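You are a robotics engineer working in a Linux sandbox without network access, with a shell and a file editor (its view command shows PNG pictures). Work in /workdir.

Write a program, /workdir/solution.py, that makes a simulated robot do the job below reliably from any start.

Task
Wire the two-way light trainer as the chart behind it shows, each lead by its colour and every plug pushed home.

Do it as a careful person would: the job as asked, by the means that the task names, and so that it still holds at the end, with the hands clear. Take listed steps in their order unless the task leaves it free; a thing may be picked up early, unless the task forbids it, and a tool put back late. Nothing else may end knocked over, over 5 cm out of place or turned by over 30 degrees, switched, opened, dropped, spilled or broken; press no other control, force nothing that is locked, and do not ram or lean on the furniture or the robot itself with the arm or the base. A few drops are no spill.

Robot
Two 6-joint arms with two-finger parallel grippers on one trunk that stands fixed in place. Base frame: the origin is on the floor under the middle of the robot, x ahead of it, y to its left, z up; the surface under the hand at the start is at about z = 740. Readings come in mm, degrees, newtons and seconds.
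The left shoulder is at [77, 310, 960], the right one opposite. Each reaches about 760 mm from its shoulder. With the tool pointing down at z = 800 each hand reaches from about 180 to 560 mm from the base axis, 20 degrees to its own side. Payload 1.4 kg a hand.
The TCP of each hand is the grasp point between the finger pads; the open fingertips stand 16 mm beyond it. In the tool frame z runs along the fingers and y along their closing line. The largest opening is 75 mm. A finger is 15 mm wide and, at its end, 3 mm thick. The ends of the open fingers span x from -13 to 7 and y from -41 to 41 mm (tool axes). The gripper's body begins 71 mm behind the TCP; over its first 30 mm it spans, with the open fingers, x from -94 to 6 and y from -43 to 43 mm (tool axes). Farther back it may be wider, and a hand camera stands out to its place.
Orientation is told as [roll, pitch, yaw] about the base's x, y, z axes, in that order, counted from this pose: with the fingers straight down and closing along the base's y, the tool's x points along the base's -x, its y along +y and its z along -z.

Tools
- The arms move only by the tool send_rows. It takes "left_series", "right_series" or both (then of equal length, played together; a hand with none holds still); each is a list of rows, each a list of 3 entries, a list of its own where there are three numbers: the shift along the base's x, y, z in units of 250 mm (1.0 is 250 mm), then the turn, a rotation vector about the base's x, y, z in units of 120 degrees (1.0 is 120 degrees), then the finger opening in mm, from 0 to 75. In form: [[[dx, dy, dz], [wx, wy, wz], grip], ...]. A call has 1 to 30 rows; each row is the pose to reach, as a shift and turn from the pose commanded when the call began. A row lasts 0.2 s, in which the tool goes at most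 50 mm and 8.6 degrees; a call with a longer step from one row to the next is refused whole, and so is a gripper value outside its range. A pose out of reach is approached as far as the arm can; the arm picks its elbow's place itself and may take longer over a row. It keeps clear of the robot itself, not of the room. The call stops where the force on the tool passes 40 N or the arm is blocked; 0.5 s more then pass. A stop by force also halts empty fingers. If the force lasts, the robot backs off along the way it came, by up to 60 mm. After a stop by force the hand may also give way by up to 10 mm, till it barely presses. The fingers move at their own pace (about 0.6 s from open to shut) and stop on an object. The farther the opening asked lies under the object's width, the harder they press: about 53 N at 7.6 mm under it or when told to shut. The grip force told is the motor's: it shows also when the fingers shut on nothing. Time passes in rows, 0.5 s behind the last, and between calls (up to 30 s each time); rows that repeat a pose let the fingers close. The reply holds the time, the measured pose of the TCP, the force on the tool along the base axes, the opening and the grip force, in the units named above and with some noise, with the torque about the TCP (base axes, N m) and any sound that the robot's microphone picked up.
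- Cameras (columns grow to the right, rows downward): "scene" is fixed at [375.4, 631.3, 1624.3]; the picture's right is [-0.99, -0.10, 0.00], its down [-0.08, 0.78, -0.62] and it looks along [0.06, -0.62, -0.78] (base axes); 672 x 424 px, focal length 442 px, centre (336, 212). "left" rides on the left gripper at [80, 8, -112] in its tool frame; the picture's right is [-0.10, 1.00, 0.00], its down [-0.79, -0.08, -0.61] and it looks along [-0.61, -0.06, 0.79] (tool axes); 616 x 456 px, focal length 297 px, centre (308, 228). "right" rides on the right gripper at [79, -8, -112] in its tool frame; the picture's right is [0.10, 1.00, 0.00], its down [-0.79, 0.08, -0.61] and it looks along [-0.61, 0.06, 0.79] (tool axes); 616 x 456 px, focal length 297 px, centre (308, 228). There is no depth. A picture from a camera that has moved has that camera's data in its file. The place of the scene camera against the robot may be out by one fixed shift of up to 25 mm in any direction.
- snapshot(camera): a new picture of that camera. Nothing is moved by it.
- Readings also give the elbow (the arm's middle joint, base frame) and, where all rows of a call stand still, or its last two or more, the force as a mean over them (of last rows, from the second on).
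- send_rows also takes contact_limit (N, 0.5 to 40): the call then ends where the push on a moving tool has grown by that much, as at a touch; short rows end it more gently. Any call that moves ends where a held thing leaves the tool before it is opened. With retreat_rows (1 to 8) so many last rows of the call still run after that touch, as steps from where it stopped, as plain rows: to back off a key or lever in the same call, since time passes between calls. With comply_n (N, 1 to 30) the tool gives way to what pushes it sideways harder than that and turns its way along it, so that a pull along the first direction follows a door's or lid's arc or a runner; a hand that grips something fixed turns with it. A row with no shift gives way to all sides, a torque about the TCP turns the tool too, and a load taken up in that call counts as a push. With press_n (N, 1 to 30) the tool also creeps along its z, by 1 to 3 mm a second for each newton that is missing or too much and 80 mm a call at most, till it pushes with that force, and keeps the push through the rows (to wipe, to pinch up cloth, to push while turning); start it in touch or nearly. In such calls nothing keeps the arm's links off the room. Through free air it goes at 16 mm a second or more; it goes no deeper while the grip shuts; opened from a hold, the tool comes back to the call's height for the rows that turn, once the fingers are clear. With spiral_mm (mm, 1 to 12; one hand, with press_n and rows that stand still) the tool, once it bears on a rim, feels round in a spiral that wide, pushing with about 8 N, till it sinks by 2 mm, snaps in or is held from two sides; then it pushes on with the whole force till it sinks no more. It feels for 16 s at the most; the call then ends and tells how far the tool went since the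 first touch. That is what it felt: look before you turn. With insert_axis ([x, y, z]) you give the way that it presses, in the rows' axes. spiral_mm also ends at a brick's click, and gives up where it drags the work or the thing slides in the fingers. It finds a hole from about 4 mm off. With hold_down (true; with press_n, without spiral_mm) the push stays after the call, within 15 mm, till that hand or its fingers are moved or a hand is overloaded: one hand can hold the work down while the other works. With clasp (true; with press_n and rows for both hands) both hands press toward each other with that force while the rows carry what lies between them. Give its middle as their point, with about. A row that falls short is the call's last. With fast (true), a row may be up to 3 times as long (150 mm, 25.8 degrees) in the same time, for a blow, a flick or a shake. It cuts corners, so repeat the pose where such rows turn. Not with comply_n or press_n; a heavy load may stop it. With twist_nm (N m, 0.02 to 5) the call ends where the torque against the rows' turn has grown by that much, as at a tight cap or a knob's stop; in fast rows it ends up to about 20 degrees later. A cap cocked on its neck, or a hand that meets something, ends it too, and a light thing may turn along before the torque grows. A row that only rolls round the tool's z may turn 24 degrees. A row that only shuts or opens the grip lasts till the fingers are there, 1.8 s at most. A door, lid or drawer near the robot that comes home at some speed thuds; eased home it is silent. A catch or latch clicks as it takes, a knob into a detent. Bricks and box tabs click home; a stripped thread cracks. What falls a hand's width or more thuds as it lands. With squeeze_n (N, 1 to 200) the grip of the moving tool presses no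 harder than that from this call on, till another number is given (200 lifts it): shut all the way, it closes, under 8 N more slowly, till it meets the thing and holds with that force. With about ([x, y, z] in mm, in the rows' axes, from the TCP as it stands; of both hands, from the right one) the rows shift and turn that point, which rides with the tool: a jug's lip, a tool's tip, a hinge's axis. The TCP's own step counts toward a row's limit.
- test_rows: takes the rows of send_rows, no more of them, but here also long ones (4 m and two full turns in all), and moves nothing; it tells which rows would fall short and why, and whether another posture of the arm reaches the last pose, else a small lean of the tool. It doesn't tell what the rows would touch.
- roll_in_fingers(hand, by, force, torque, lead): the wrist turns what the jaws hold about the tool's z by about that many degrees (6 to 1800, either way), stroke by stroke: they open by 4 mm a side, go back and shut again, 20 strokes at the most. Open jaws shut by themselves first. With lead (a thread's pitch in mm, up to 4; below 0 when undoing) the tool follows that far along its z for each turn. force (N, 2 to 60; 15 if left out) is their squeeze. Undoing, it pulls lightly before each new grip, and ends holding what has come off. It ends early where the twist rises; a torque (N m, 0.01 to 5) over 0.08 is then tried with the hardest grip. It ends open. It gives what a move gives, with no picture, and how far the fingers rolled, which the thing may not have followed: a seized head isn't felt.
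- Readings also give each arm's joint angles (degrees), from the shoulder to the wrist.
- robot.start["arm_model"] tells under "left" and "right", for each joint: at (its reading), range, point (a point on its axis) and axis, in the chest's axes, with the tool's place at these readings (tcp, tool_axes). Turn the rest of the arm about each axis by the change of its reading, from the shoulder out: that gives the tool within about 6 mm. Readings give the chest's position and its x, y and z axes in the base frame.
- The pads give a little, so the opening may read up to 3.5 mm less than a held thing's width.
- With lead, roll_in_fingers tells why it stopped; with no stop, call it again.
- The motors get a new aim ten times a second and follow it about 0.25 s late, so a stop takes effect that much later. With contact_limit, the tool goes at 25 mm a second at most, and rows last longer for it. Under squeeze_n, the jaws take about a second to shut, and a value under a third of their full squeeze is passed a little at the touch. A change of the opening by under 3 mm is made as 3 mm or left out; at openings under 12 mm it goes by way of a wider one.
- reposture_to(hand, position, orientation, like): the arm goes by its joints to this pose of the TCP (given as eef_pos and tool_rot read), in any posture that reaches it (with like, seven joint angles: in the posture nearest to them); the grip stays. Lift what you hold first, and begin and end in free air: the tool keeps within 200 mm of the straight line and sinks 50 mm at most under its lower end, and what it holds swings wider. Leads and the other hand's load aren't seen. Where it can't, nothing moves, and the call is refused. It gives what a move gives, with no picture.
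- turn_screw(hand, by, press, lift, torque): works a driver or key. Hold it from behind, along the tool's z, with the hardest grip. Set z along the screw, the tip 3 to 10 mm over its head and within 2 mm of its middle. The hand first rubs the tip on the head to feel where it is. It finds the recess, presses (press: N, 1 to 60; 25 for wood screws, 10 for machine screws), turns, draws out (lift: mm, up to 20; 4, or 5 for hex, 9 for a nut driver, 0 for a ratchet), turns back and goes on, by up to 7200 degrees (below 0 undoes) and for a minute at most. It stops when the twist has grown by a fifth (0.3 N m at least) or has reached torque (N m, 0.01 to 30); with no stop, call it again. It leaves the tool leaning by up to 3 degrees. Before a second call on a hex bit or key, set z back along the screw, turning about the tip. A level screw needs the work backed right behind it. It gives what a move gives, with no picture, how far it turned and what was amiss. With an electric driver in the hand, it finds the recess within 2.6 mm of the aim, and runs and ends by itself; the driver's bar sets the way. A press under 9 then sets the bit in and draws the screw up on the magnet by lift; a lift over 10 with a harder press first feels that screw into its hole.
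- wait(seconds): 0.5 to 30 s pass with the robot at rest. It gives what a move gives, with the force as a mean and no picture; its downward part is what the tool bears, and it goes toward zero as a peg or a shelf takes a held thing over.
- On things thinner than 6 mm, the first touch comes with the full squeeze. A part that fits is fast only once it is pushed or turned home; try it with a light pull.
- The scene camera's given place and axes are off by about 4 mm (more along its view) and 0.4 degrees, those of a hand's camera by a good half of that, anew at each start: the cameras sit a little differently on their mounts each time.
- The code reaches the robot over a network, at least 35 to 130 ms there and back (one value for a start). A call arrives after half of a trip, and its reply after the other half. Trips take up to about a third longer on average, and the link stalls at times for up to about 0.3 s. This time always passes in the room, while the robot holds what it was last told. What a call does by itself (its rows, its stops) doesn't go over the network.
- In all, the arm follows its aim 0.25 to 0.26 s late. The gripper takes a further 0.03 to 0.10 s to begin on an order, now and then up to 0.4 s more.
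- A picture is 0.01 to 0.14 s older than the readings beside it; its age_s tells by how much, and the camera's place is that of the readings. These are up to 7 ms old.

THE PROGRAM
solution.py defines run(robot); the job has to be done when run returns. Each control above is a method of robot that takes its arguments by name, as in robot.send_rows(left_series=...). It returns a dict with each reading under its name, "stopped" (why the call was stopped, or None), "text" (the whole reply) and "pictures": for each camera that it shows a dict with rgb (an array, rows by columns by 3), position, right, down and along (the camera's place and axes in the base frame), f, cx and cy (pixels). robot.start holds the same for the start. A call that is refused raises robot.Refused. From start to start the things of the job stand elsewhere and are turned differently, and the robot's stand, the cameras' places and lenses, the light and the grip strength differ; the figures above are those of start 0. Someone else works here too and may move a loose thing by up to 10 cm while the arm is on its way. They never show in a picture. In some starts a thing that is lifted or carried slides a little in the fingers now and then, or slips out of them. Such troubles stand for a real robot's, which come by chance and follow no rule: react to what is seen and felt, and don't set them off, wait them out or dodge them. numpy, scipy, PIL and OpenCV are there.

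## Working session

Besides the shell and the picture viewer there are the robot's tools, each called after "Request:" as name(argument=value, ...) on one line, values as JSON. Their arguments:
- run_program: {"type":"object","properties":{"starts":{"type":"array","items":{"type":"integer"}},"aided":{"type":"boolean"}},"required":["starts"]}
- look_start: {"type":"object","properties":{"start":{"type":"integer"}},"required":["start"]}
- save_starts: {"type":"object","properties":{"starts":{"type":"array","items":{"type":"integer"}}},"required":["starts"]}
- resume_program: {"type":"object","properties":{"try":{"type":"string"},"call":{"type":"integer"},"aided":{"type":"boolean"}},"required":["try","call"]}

Start 0 reads:
clock: 0.0
left_eef_pos: [270.8, 454.2, 1003.5]
left_tool_rot: [1.0, -0.1, 0.2]
left_ft_force: [0.2, 0.2, -0.4]
left_ft_torque: [0.02, -0.05, -0.02]
left_opening: 74.9
left_grasp_force: 0.0
left_joint angles: [-30.7, 5.1, 0.0, 93.9, 80.3, 90.8, -30.6]
left_elbow: [96.9, 321.8, 1222.9]
right_eef_pos: [295.4, -163.1, 1008.3]
right_tool_rot: [0.4, -1.1, 0.1]
right_ft_force: [-0.4, -0.4, -0.2]
right_ft_torque: [0.0, -0.02, 0.01]
right_opening: 74.9
right_grasp_force: 0.0
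right_joint angles: [26.2, 7.7, 0.0, 89.7, 81.3, 90.1, 26.1]
right_elbow: [110.1, -276.3, 1221.7]
chest position: [0.1, 0.0, 960.0]
chest axes: [[1.0, 0.0, 0.0], [0.0, 1.0, 0.0], [0.0, 0.0, 1.0]]
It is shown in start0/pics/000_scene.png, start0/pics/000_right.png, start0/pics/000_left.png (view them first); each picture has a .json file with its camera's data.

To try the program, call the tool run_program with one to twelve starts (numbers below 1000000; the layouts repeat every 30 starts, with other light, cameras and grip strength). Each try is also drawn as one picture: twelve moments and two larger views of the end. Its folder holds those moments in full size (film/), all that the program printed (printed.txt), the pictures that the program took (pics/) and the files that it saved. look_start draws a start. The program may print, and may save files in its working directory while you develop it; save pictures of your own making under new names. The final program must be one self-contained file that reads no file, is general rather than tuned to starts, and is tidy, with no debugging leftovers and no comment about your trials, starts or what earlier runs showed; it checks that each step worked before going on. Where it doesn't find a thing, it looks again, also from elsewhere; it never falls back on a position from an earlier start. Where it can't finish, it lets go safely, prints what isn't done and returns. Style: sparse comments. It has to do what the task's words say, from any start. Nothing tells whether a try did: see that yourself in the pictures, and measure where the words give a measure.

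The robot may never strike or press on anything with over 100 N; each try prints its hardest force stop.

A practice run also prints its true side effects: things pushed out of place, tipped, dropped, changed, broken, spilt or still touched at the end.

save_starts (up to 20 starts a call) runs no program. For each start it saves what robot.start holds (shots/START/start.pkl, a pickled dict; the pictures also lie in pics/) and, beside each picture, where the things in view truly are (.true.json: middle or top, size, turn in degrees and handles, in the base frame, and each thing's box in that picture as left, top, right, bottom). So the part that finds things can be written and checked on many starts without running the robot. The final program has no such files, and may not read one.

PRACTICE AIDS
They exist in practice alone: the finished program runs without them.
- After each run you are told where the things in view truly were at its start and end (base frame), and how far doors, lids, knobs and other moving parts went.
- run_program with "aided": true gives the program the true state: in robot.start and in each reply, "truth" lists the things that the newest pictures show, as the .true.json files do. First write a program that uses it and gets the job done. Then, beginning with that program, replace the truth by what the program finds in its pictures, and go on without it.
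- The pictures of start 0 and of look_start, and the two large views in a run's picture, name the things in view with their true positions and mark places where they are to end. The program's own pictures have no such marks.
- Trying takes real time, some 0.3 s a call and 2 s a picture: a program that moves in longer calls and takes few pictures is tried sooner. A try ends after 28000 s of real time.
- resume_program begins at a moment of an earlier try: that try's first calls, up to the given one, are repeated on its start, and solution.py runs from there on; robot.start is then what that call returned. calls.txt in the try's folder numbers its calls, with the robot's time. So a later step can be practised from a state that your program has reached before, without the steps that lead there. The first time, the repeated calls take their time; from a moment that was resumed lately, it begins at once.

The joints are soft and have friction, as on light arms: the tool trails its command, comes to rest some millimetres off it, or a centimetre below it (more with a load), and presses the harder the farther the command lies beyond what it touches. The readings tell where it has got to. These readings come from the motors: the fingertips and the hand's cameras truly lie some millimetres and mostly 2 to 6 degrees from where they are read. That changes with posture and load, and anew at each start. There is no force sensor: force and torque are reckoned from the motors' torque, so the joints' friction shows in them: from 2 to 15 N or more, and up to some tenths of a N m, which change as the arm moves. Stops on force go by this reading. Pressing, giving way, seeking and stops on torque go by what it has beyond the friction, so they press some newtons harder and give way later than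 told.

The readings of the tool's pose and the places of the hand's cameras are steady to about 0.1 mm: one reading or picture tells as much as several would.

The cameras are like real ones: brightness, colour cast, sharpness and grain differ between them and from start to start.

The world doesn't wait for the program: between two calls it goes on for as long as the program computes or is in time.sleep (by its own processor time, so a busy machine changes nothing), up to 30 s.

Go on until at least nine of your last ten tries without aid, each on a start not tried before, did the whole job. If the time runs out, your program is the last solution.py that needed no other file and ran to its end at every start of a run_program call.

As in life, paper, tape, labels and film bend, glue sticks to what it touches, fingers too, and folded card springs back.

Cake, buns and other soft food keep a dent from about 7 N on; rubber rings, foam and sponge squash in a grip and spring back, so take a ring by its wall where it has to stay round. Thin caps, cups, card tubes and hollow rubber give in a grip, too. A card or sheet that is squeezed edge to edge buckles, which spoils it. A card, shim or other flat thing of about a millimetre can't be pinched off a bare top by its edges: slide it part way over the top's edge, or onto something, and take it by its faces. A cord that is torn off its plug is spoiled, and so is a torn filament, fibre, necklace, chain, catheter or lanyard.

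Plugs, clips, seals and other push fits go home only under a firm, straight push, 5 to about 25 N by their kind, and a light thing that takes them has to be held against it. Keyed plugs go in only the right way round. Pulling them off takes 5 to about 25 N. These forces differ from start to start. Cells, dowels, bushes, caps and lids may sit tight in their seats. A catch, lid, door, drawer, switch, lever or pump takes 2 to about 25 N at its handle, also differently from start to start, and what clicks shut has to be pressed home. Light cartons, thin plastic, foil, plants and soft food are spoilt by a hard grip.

```bash
cd /workdir; ls -laR . | head -50; cat start0/pics/*.json; nproc; free -g; python3 -c "import cv2, scipy, numpy; print(cv2.__version__, scipy.__version__, numpy.__version__)"
```

```text
.:
total 16
drwxr-xr-x  4 agent agent 4096 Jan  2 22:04 .
drwxr-xr-x 22 root  root  4096 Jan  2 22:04 ..
drwxr-xr-x  2 agent agent 4096 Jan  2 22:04 pics
drwxr-xr-x  3 agent agent 4096 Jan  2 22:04 start0

./pics:
total 8
drwxr-xr-x 2 agent agent 4096 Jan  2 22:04 .
drwxr-xr-x 4 agent agent 4096 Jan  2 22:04 ..

./start0:
total 12
drwxr-xr-x 3 agent agent 4096 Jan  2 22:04 .
drwxr-xr-x 4 agent agent 4096 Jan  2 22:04 ..
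drwxr-xr-x 2 agent agent 4096 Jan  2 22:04 pics

./start0/pics:
total 1208
drwxr-xr-x 2 agent agent   4096 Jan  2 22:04 .
drwxr-xr-x 3 agent agent   4096 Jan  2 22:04 ..
-rw-r--r-- 1 agent agent    196 Jan  1  1970 000_left.json
-rw-r--r-- 1 agent agent 370789 Jan  1  1970 000_left.png
-rw-r--r-- 1 agent agent    197 Jan  1  1970 000_right.json
-rw-r--r-- 1 agent agent 434048 Jan  1  1970 000_right.png
-rw-r--r-- 1 agent agent    196 Jan  1  1970 000_scene.json
-rw-r--r-- 1 agent agent 408161 Jan  1  1970 000_scene.png
{"position": [189.9, 459.6, 1115.5], "right": [0.095, 0.9953, 0.0181], "down": [0.7851, -0.0861, 0.6134], "along": [0.6121, -0.0441, -0.7895], "f": 296.8, "cx": 308.0, "cy": 228.0, "age_s": 0.025}{"position": [213.3, -172.3, 1118.4], "right": [-0.0986, 0.9951, 0.0055], "down": [0.7746, 0.0732, 0.6282], "along": [0.6248, 0.0662, -0.7781], "f": 296.8, "cx": 308.0, "cy": 228.0, "age_s": 0.042}{"position": [375.4, 631.3, 1624.3], "right": [-0.9946, -0.1033, 0.0], "down": [-0.0809, 0.779, -0.6217], "along": [0.0642, -0.6184, -0.7832], "f": 442.4, "cx": 336.0, "cy": 212.0, "age_s": 0.032}2
               total        used        free      shared  buff/cache   available
Mem:               3           0           3           0           0           3
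Swap:              0           0           0
4.12.0 1.16.1 2.3.5
```

View /workdir/start0/pics/000_scene.png

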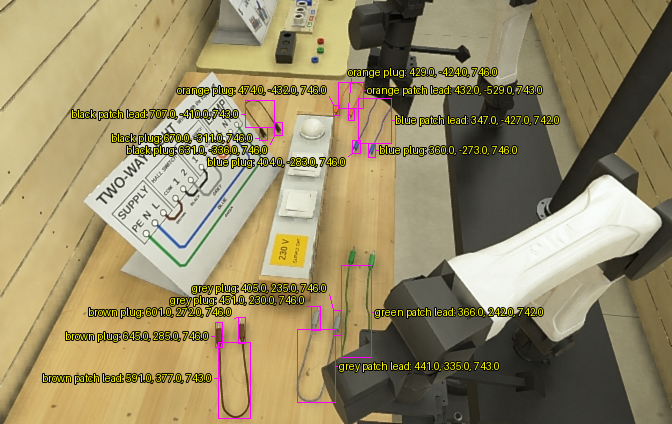

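View /workdir/start0/pics/000_right.png

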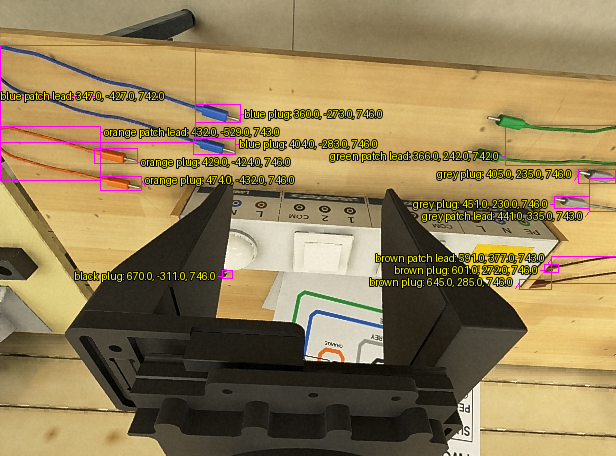

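View /workdir/start0/pics/000_left.png

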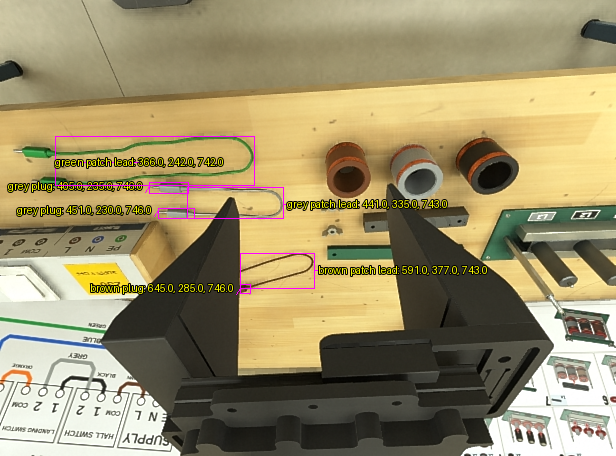

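Request:
save_starts(starts=[0,1,2,3,4,5,6,7,8,9,10,11,12,13,14,15,16,17,18,19])

```text
shots/0: start.pkl, pics/000_scene.true.json, pics/000_right.true.json, pics/000_left.true.json
shots/1: start.pkl, pics/000_scene.true.json, pics/000_right.true.json, pics/000_left.true.json
shots/2: start.pkl, pics/000_scene.true.json, pics/000_right.true.json, pics/000_left.true.json
shots/3: start.pkl, pics/000_scene.true.json, pics/000_right.true.json, pics/000_left.true.json
shots/4: start.pkl, pics/000_scene.true.json, pics/000_right.true.json, pics/000_left.true.json
shots/5: start.pkl, pics/000_scene.true.json, pics/000_right.true.json, pics/000_left.true.json
shots/6: start.pkl, pics/000_scene.true.json, pics/000_right.true.json, pics/000_left.true.json
shots/7: start.pkl, pics/000_scene.true.json, pics/000_right.true.json, pics/000_left.true.json
shots/8: start.pkl, pics/000_scene.true.json, pics/000_right.true.json, pics/000_left.true.json
shots/9: start.pkl, pics/000_scene.true.json, pics/000_right.true.json, pics/000_left.true.json
shots/10: start.pkl, pics/000_scene.true.json, pics/000_right.true.json, pics/000_left.true.json
shots/11: start.pkl, pics/000_scene.true.json, pics/000_right.true.json, pics/000_left.true.json
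shots/12: start.pkl, pics/000_scene.true.json, pics/000_right.true.json, pics/000_left.true.json
shots/13: start.pkl, pics/000_scene.true.json, pics/000_right.true.json, pics/000_left.true.json
shots/14: start.pkl, pics/000_scene.true.json, pics/000_right.true.json, pics/000_left.true.json
shots/15: start.pkl, pics/000_scene.true.json, pics/000_right.true.json, pics/000_left.true.json
shots/16: start.pkl, pics/000_scene.true.json, pics/000_right.true.json, pics/000_left.true.json
shots/17: start.pkl, pics/000_scene.true.json, pics/000_right.true.json, pics/000_left.true.json
shots/18: start.pkl, pics/000_scene.true.json, pics/000_right.true.json, pics/000_left.true.json
shots/19: start.pkl, pics/000_scene.true.json, pics/000_right.true.json, pics/000_left.true.json
```

Request:
look_start(start=1)

```text
clock: 0.0
left_eef_pos: [270.8, 29.5, 1006.1]
left_tool_rot: [-0.3, -0.2, -0.3]
left_ft_force: [-0.5, -0.2, 0.0]
left_ft_torque: [0.02, 0.03, 0.02]
left_opening: 75.0
left_grasp_force: 0.1
left_joint angles: [46.7, 22.7, 0.0, 71.2, 85.7, 89.9, 46.4]
left_elbow: [143.9, 210.9, 1204.2]
right_eef_pos: [323.8, -224.5, 1004.5]
right_tool_rot: [0.4, 0.1, 0.1]
right_ft_force: [0.9, 0.1, -0.4]
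right_ft_torque: [0.01, -0.02, -0.02]
right_opening: 75.0
right_grasp_force: 0.1
right_joint angles: [13.6, 10.1, 0.0, 88.1, 81.9, 89.6, 13.5]
right_elbow: [124.0, -284.0, 1220.0]
chest position: [-0.2, 0.1, 960.1]
chest axes: [[1.0, 0.0, 0.0], [0.0, 1.0, 0.0], [0.0, 0.0, 1.0]]
pictures: runs/002_start1/pics/000_scene.png, runs/002_start1/pics/000_right.png, runs/002_start1/pics/000_left.png
```

Request:
save_starts(starts=[20,21,22,23,24,25,26,27,28,29,30,31,32,33,34,35,36,37,38,39])

```text
shots/20: start.pkl, pics/000_scene.true.json, pics/000_right.true.json, pics/000_left.true.json
shots/21: start.pkl, pics/000_scene.true.json, pics/000_right.true.json, pics/000_left.true.json
shots/22: start.pkl, pics/000_scene.true.json, pics/000_right.true.json, pics/000_left.true.json
shots/23: start.pkl, pics/000_scene.true.json, pics/000_right.true.json, pics/000_left.true.json
shots/24: start.pkl, pics/000_scene.true.json, pics/000_right.true.json, pics/000_left.true.json
shots/25: start.pkl, pics/000_scene.true.json, pics/000_right.true.json, pics/000_left.true.json
shots/26: start.pkl, pics/000_scene.true.json, pics/000_right.true.json, pics/000_left.true.json
shots/27: start.pkl, pics/000_scene.true.json, pics/000_right.true.json, pics/000_left.true.json
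shots/28: start.pkl, pics/000_scene.true.json, pics/000_right.true.json, pics/000_left.true.json
shots/29: start.pkl, pics/000_scene.true.json, pics/000_right.true.json, pics/000_left.true.json
shots/30: start.pkl, pics/000_scene.true.json, pics/000_right.true.json, pics/000_left.true.json
shots/31: start.pkl, pics/000_scene.true.json, pics/000_right.true.json, pics/000_left.true.json
shots/32: start.pkl, pics/000_scene.true.json, pics/000_right.true.json, pics/000_left.true.json
shots/33: start.pkl, pics/000_scene.true.json, pics/000_right.true.json, pics/000_left.true.json
shots/34: start.pkl, pics/000_scene.true.json, pics/000_right.true.json, pics/000_left.true.json
shots/35: start.pkl, pics/000_scene.true.json, pics/000_right.true.json, pics/000_left.true.json
shots/36: start.pkl, pics/000_scene.true.json, pics/000_right.true.json, pics/000_left.true.json
shots/37: start.pkl, pics/000_scene.true.json, pics/000_right.true.json, pics/000_left.true.json
shots/38: start.pkl, pics/000_scene.true.json, pics/000_right.true.json, pics/000_left.true.json
shots/39: start.pkl, pics/000_scene.true.json, pics/000_right.true.json, pics/000_left.true.json
```

```bash
cd /workdir; cat shots/0/pics/*.true.json; python3 -c "
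import pickle
d=pickle.load(open('shots/0/start.pkl','rb'))
for k,v in d.items():
    if k!='pictures': print(k,v)
print({k:{kk:(vv if kk!='rgb' else vv.shape) for kk,vv in v.items()} for k,v in d['pictures'].items()})
"; ls shots/0/pics
```

```text
{"time_s": 0.0, "things": [{"name": "brown patch lead", "centre": [591.0, 377.0, 743.0], "corners": [[586.0, 437.0, 742.0], [557.0, 427.0, 742.0], [592.0, 300.0, 746.0], [636.0, 314.0, 746.0]], "top_z": 746.0, "box": [240, 253, 314, 288]}, {"name": "brown plug", "centre": [645.0, 285.0, 746.0], "size": [12.0, 12.0, 46.0], "yaw": -162.0, "tilt": 90, "foot_top_z": [740.0, 752.0], "box": [240, 284, 250, 293]}, {"name": "brown plug", "centre": [601.0, 272.0, 746.0], "size": [12.0, 12.0, 46.0], "yaw": -162.0, "tilt": 90, "foot_top_z": [740.0, 752.0]}, {"name": "black patch lead", "centre": [707.0, -410.0, 743.0], "corners": [[686.0, -337.0, 746.0], [647.0, -362.0, 746.0], [728.0, -466.0, 742.0], [753.0, -449.0, 742.0]], "top_z": 746.0}, {"name": "black plug", "centre": [631.0, -336.0, 746.0], "size": [12.0, 12.0, 46.0], "yaw": 33.0, "tilt": 90, "foot_top_z": [740.0, 752.0]}, {"name": "black plug", "centre": [670.0, -311.0, 746.0], "size": [12.0, 12.0, 46.0], "yaw": 33.0, "tilt": 90, "foot_top_z": [740.0, 752.0]}, {"name": "grey patch lead", "centre": [441.0, 335.0, 743.0], "corners": [[430.0, 395.0, 742.0], [409.0, 265.0, 746.0], [455.0, 259.0, 746.0], [462.0, 393.0, 742.0]], "top_z": 746.0, "box": [187, 187, 283, 218]}, {"name": "grey plug", "centre": [451.0, 230.0, 746.0], "size": [12.0, 12.0, 46.0], "yaw": 173.0, "tilt": 90, "foot_top_z": [740.0, 752.0], "box": [158, 208, 194, 218]}, {"name": "grey plug", "centre": [405.0, 235.0, 746.0], "size": [12.0, 12.0, 46.0], "yaw": 173.0, "tilt": 90, "foot_top_z": [740.0, 752.0], "box":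 [149, 182, 188, 193]}, {"name": "orange patch lead", "centre": [432.0, -529.0, 743.0], "corners": [[424.0, -453.0, 746.0], [404.0, -577.0, 742.0], [437.0, -587.0, 742.0], [469.0, -462.0, 746.0]], "top_z": 746.0}, {"name": "orange plug", "centre": [429.0, -424.0, 746.0], "size": [12.0, 12.0, 46.0], "yaw": -11.0, "tilt": 90, "foot_top_z": [740.0, 752.0]}, {"name": "orange plug", "centre": [474.0, -432.0, 746.0], "size": [12.0, 12.0, 46.0], "yaw": -11.0, "tilt": 90, "foot_top_z": [740.0, 752.0]}, {"name": "blue patch lead", "centre": [347.0, -427.0, 742.0], "corners": [[353.0, -302.0, 746.0], [307.0, -528.0, 742.0], [338.0, -532.0, 742.0], [398.0, -313.0, 746.0]], "top_z": 746.0}, {"name": "blue plug", "centre": [360.0, -273.0, 746.0], "size": [12.0, 12.0, 46.0], "yaw": -13.0, "tilt": 90, "foot_top_z": [740.0, 752.0]}, {"name": "blue plug", "centre": [404.0, -283.0, 746.0], "size": [12.0, 12.0, 46.0], "yaw": -13.0, "tilt": 90, "foot_top_z": [740.0, 752.0]}, {"name": "green patch lead", "centre": [366.0, 242.0, 742.0], "corners": [[380.0, 361.0, 742.0], [345.0, 360.0, 742.0], [345.0, 107.0, 746.0], [390.0, 101.0, 746.0]], "top_z": 746.0, "box": [55, 136, 254, 185]}]}{"time_s": 0.0, "things": [{"name": "brown patch lead", "centre": [591.0, 377.0, 743.0], "corners": [[586.0, 437.0, 742.0], [557.0, 427.0, 742.0], [592.0, 300.0, 746.0], [636.0, 314.0, 746.0]], "top_z": 746.0, "box": [551, 256, 616, 283]}, {"name": "brown plug", "centre": [645.0, 285.0, 746.0], "size": [12.0, 12.0, 46.0], "yaw": -162.0, "tilt": 90, "foot_top_z": [740.0, 752.0], "box": [519, 279, 551, 289]}, {"name": "brown plug", "centre": [601.0, 272.0, 746.0], "size": [12.0, 12.0, 46.0], "yaw": -162.0, "tilt": 90, "foot_top_z": [740.0, 752.0], "box": [544, 264, 558, 272]}, {"name": "black patch lead", "centre":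 [707.0, -410.0, 743.0], "corners": [[686.0, -337.0, 746.0], [647.0, -362.0, 746.0], [728.0, -466.0, 742.0], [753.0, -449.0, 742.0]], "top_z": 746.0}, {"name": "black plug", "centre": [631.0, -336.0, 746.0], "size": [12.0, 12.0, 46.0], "yaw": 33.0, "tilt": 90, "foot_top_z": [740.0, 752.0]}, {"name": "black plug", "centre": [670.0, -311.0, 746.0], "size": [12.0, 12.0, 46.0], "yaw": 33.0, "tilt": 90, "foot_top_z": [740.0, 752.0], "box": [222, 270, 232, 278]}, {"name": "grey patch lead", "centre": [441.0, 335.0, 743.0], "corners": [[430.0, 395.0, 742.0], [409.0, 265.0, 746.0], [455.0, 259.0, 746.0], [462.0, 393.0, 742.0]], "top_z": 746.0, "box": [589, 178, 616, 211]}, {"name": "grey plug", "centre": [451.0, 230.0, 746.0], "size": [12.0, 12.0, 46.0], "yaw": 173.0, "tilt": 90, "foot_top_z": [740.0, 752.0], "box": [554, 196, 589, 208]}, {"name": "grey plug", "centre": [405.0, 235.0, 746.0], "size": [12.0, 12.0, 46.0], "yaw": 173.0, "tilt": 90, "foot_top_z": [740.0, 752.0], "box": [578, 169, 615, 183]}, {"name": "orange patch lead", "centre": [432.0, -529.0, 743.0], "corners": [[424.0, -453.0, 746.0], [404.0, -577.0, 742.0], [437.0, -587.0, 742.0], [469.0, -462.0, 746.0]], "top_z": 746.0, "box": [0, 126, 100, 180]}, {"name": "orange plug", "centre": [429.0, -424.0, 746.0], "size": [12.0, 12.0, 46.0], "yaw": -11.0, "tilt": 90, "foot_top_z": [740.0, 752.0], "box": [94, 148, 137, 163]}, {"name": "orange plug", "centre": [474.0, -432.0, 746.0], "size": [12.0, 12.0, 46.0], "yaw": -11.0, "tilt": 90, "foot_top_z": [740.0, 752.0], "box": [100, 176, 141, 190]}, {"name": "blue patch lead", "centre": [347.0, -427.0, 742.0], "corners": [[353.0, -302.0, 746.0], [307.0, -528.0, 742.0], [338.0, -532.0, 742.0], [398.0, -313.0, 746.0]], "top_z": 746.0, "box": [0, 45, 195, 142]}, {"name": "blue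 plug", "centre": [360.0, -273.0, 746.0], "size": [12.0, 12.0, 46.0], "yaw": -13.0, "tilt": 90, "foot_top_z": [740.0, 752.0], "box": [195, 104, 240, 122]}, {"name": "blue plug", "centre": [404.0, -283.0, 746.0], "size": [12.0, 12.0, 46.0], "yaw": -13.0, "tilt": 90, "foot_top_z": [740.0, 752.0], "box": [193, 138, 235, 154]}, {"name": "green patch lead", "centre": [366.0, 242.0, 742.0], "corners": [[380.0, 361.0, 742.0], [345.0, 360.0, 742.0], [345.0, 107.0, 746.0], [390.0, 101.0, 746.0]], "top_z": 746.0, "box": [505, 125, 616, 165]}]}{"time_s": 0.0, "things": [{"name": "brown patch lead", "centre": [591.0, 377.0, 743.0], "corners": [[586.0, 437.0, 742.0], [557.0, 427.0, 742.0], [592.0, 300.0, 746.0], [636.0, 314.0, 746.0]], "top_z": 746.0, "box": [218, 342, 250, 418]}, {"name": "brown plug", "centre": [645.0, 285.0, 746.0], "size": [12.0, 12.0, 46.0], "yaw": -162.0, "tilt": 90, "foot_top_z": [740.0, 752.0], "box": [215, 322, 222, 347]}, {"name": "brown plug", "centre": [601.0, 272.0, 746.0], "size": [12.0, 12.0, 46.0], "yaw": -162.0, "tilt": 90, "foot_top_z": [740.0, 752.0], "box": [238, 317, 245, 343]}, {"name": "black patch lead", "centre": [707.0, -410.0, 743.0], "corners": [[686.0, -337.0, 746.0], [647.0, -362.0, 746.0], [728.0, -466.0, 742.0], [753.0, -449.0, 742.0]], "top_z": 746.0, "box": [245, 100, 274, 127]}, {"name": "black plug", "centre": [631.0, -336.0, 746.0], "size": [12.0, 12.0, 46.0], "yaw": 33.0, "tilt": 90, "foot_top_z": [740.0, 752.0], "box": [274, 122, 282, 135]}, {"name": "black plug", "centre": [670.0, -311.0, 746.0], "size": [12.0, 12.0, 46.0], "yaw": 33.0, "tilt": 90, "foot_top_z": [740.0, 752.0], "box": [259, 127, 267, 140]}, {"name": "grey patch lead", "centre": [441.0, 335.0, 743.0], "corners": [[430.0, 395.0, 742.0], [409.0, 265.0, 746.0], [455.0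, 259.0, 746.0], [462.0, 393.0, 742.0]], "top_z": 746.0, "box": [297, 329, 335, 402]}, {"name": "grey plug", "centre": [451.0, 230.0, 746.0], "size": [12.0, 12.0, 46.0], "yaw": 173.0, "tilt": 90, "foot_top_z": [740.0, 752.0], "box": [311, 306, 320, 330]}, {"name": "grey plug", "centre": [405.0, 235.0, 746.0], "size": [12.0, 12.0, 46.0], "yaw": 173.0, "tilt": 90, "foot_top_z": [740.0, 752.0], "box": [333, 310, 341, 335]}, {"name": "orange patch lead", "centre": [432.0, -529.0, 743.0], "corners": [[424.0, -453.0, 746.0], [404.0, -577.0, 742.0], [437.0, -587.0, 742.0], [469.0, -462.0, 746.0]], "top_z": 746.0, "box": [338, 82, 363, 108]}, {"name": "orange plug", "centre": [429.0, -424.0, 746.0], "size": [12.0, 12.0, 46.0], "yaw": -11.0, "tilt": 90, "foot_top_z": [740.0, 752.0], "box": [348, 108, 354, 120]}, {"name": "orange plug", "centre": [474.0, -432.0, 746.0], "size": [12.0, 12.0, 46.0], "yaw": -11.0, "tilt": 90, "foot_top_z": [740.0, 752.0], "box": [333, 105, 339, 115]}, {"name": "blue patch lead", "centre": [347.0, -427.0, 742.0], "corners": [[353.0, -302.0, 746.0], [307.0, -528.0, 742.0], [338.0, -532.0, 742.0], [398.0, -313.0, 746.0]], "top_z": 746.0, "box": [358, 98, 391, 143]}, {"name": "blue plug", "centre": [360.0, -273.0, 746.0], "size": [12.0, 12.0, 46.0], "yaw": -13.0, "tilt": 90, "foot_top_z": [740.0, 752.0], "box": [368, 143, 375, 157]}, {"name": "blue plug", "centre": [404.0, -283.0, 746.0], "size": [12.0, 12.0, 46.0], "yaw": -13.0, "tilt": 90, "foot_top_z": [740.0, 752.0], "box": [352, 140, 360, 153]}, {"name": "green patch lead", "centre": [366.0, 242.0, 742.0], "corners": [[380.0, 361.0, 742.0], [345.0, 360.0, 742.0], [345.0, 107.0, 746.0], [390.0, 101.0, 746.0]], "top_z": 746.0, "box": [341, 265, 371, 357]}]}stopped None
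text clock: 0.0
left_eef_pos: [270.8, 454.2, 1003.5]
left_tool_rot: [1.0, -0.1, 0.2]
left_ft_force: [0.2, 0.2, -0.4]
left_ft_torque: [0.02, -0.05, -0.02]
left_opening: 74.9
left_grasp_force: 0.0
left_joint angles: [-30.7, 5.1, 0.0, 93.9, 80.3, 90.8, -30.6]
left_elbow: [96.9, 321.8, 1222.9]
right_eef_pos: [295.4, -163.1, 1008.3]
right_tool_rot: [0.4, -1.1, 0.1]
right_ft_force: [-0.4, -0.4, -0.2]
right_ft_torque: [0.0, -0.02, 0.01]
right_opening: 74.9
right_grasp_force: 0.0
right_joint angles: [26.2, 7.7, 0.0, 89.7, 81.3, 90.1, 26.1]
right_elbow: [110.1, -276.3, 1221.7]
chest position: [0.1, 0.0, 960.0]
chest axes: [[1.0, 0.0, 0.0], [0.0, 1.0, 0.0], [0.0, 0.0, 1.0]]
clock 0.0
left_eef_pos [270.8, 454.2, 1003.5]
left_tool_rot [1.0, -0.1, 0.2]
left_ft_force [0.2, 0.2, -0.4]
left_ft_torque [0.02, -0.05, -0.02]
left_opening 74.9
left_grasp_force 0.0
left_joint angles [-30.7, 5.1, 0.0, 93.9, 80.3, 90.8, -30.6]
left_elbow [96.9, 321.8, 1222.9]
right_eef_pos [295.4, -163.1, 1008.3]
right_tool_rot [0.4, -1.1, 0.1]
right_ft_force [-0.4, -0.4, -0.2]
right_ft_torque [0.0, -0.02, 0.01]
right_opening 74.9
right_grasp_force 0.0
right_joint angles [26.2, 7.7, 0.0, 89.7, 81.3, 90.1, 26.1]
right_elbow [110.1, -276.3, 1221.7]
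chest position [0.1, 0.0, 960.0]
chest axes [[1.0, 0.0, 0.0], [0.0, 1.0, 0.0], [0.0, 0.0, 1.0]]
arm_model {'left': {'at': [-30.73, 5.11, 0.0, 93.91, 80.32, 90.83, -30.58], 'range': [[-148.0, 173.0], [-88.0, 118.0], [0.0, 0.0], [2.0, 175.0], [-88.0, 88.0], [2.0, 178.0], [-118.0, 118.0]], 'point': [[60.0, 300.0, -40.9], [77.2, 310.2, 0.0], [77.2, 310.2, 0.0], [97.4, 322.2, 262.9], [313.5, 450.7, 283.8], [348.2, 471.3, 210.2], [314.3, 451.8, 174.5]], 'axis': [[0.0, 0.0, -1.0], [-0.511, 0.8596, 0.0], [0.0, 0.0, 0.0], [-0.511, 0.8596, 0.0], [-0.511, 0.8596, 0.0], [0.8595, 0.511, 0.0115], [-0.0026, -0.0183, 0.9998]], 'slides': [False, False, False, False, False, False, False], 'tcp': [270.7, 454.1, 43.4], 'tool_axes': [[-1.0, -0.0027, -0.0026], [-0.0027, 0.9998, 0.0183], [0.0026, 0.0183, -0.9998]]}, 'right': {'at': [26.19, 7.72, 0.0, 89.74, 81.35, 90.09, 26.11], 'range': [[-148.0, 173.0], [-88.0, 118.0], [0.0, 0.0], [2.0, 175.0], [-88.0, 88.0], [2.0, 178.0], [-118.0, 118.0]], 'point': [[60.0, -300.0, -40.9], [77.9, -291.2, 0.0], [77.9, -291.2, 0.0], [109.7, -275.5, 261.6], [334.7, -164.9, 289.3], [371.5, -146.8, 216.1], [336.8, -163.9, 180.0]], 'axis': [[0.0, 0.0, 1.0], [-0.4414, 0.8973, 0.0], [0.0, 0.0, 0.0], [-0.4414, 0.8973, 0.0], [-0.4414, 0.8973, 0.0], [-0.8971, -0.4413, -0.0208], [0.0193, 0.0078, -0.9998]], 'slides': [False, False, False, False, False, False, False], 'tcp': [295.3, -162.9, 48.2], 'tool_axes': [[-0.9998, -0.0013, -0.0193], [-0.0014, 1.0, 0.0078], [0.0193, 0.0078, -0.9998]]}}
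{'scene': {'position': array([ 375.4,  631.3, 1624.3]), 'right': array([-0.9946, -0.1033,  0.    ]), 'down': array([-0.0809,  0.779 , -0.6217]), 'along': array([ 0.0642, -0.6184, -0.7832]), 'f': 442.4, 'cx': 336.0, 'cy': 212.0, 'age_s': 0.032, 'rgb': (424, 672, 3)}, 'right': {'position': array([ 213.3, -172.3, 1118.4]), 'right': array([-0.0986,  0.9951,  0.0055]), 'down': array([0.7746, 0.0732, 0.6282]), 'along': array([ 0.6248,  0.0662, -0.7781]), 'f': 296.8, 'cx': 308.0, 'cy': 228.0, 'age_s': 0.042, 'rgb': (456, 616, 3)}, 'left': {'position': array([ 189.9,  459.6, 1115.5]), 'right': array([0.095 , 0.9953, 0.0181]), 'down': array([ 0.7851, -0.0861,  0.6134]), 'along': array([ 0.6121, -0.0441, -0.7895]), 'f': 296.8, 'cx': 308.0, 'cy': 228.0, 'age_s': 0.025, 'rgb': (456, 616, 3)}}
000_left.json
000_left.png
000_left.true.json
000_right.json
000_right.png
000_right.true.json
000_scene.json
000_scene.png
000_scene.true.json
```

View /workdir/runs/002_start1/pics/000_scene.png

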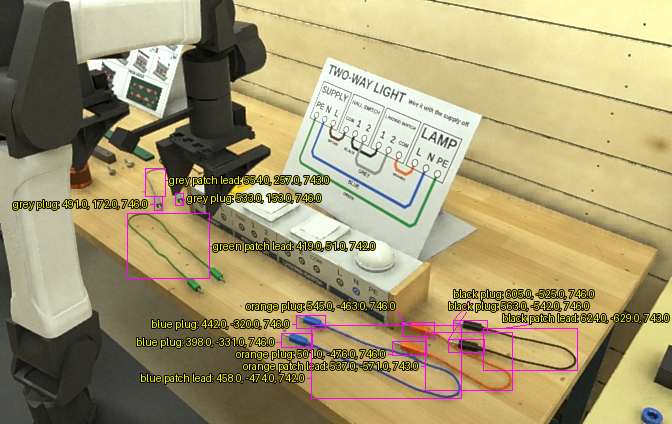

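```bash
cd /workdir; mkdir -p dev; cat > dev/mont.py <<'E'
import pickle,cv2,numpy as np,sys
def load(s): return pickle.load(open(f'/workdir/shots/{s}/start.pkl','rb'))
if __name__=='__main__':
    cam=sys.argv[1]; ss=[int(x) for x in sys.argv[3:]]
    ims=[]
    for s in ss:
        im=load(s)['pictures'][cam]['rgb'][:,:,::-1].copy()
        cv2.putText(im,str(s),(5,25),0,0.9,(255,0,255),2); ims.append(im)
    while len(ims)%3: ims.append(ims[0]*0)
    cv2.imwrite(sys.argv[2],np.vstack([np.hstack(ims[i:i+3]) for i in range(0,len(ims),3)]))
E
python3 dev/mont.py scene dev/m0.png 0 1 2 3 4 5 6 7 8; python3 dev/mont.py scene dev/m1.png 9 10 11 12 13 14 15 16 17; python3 dev/mont.py scene dev/m2.png 18 19 20 21 22 23 24 25 26;  python3 dev/mont.py scene dev/m3.png 27 28 29 30 31 32 33 34 35
```

```text
(no output)
```

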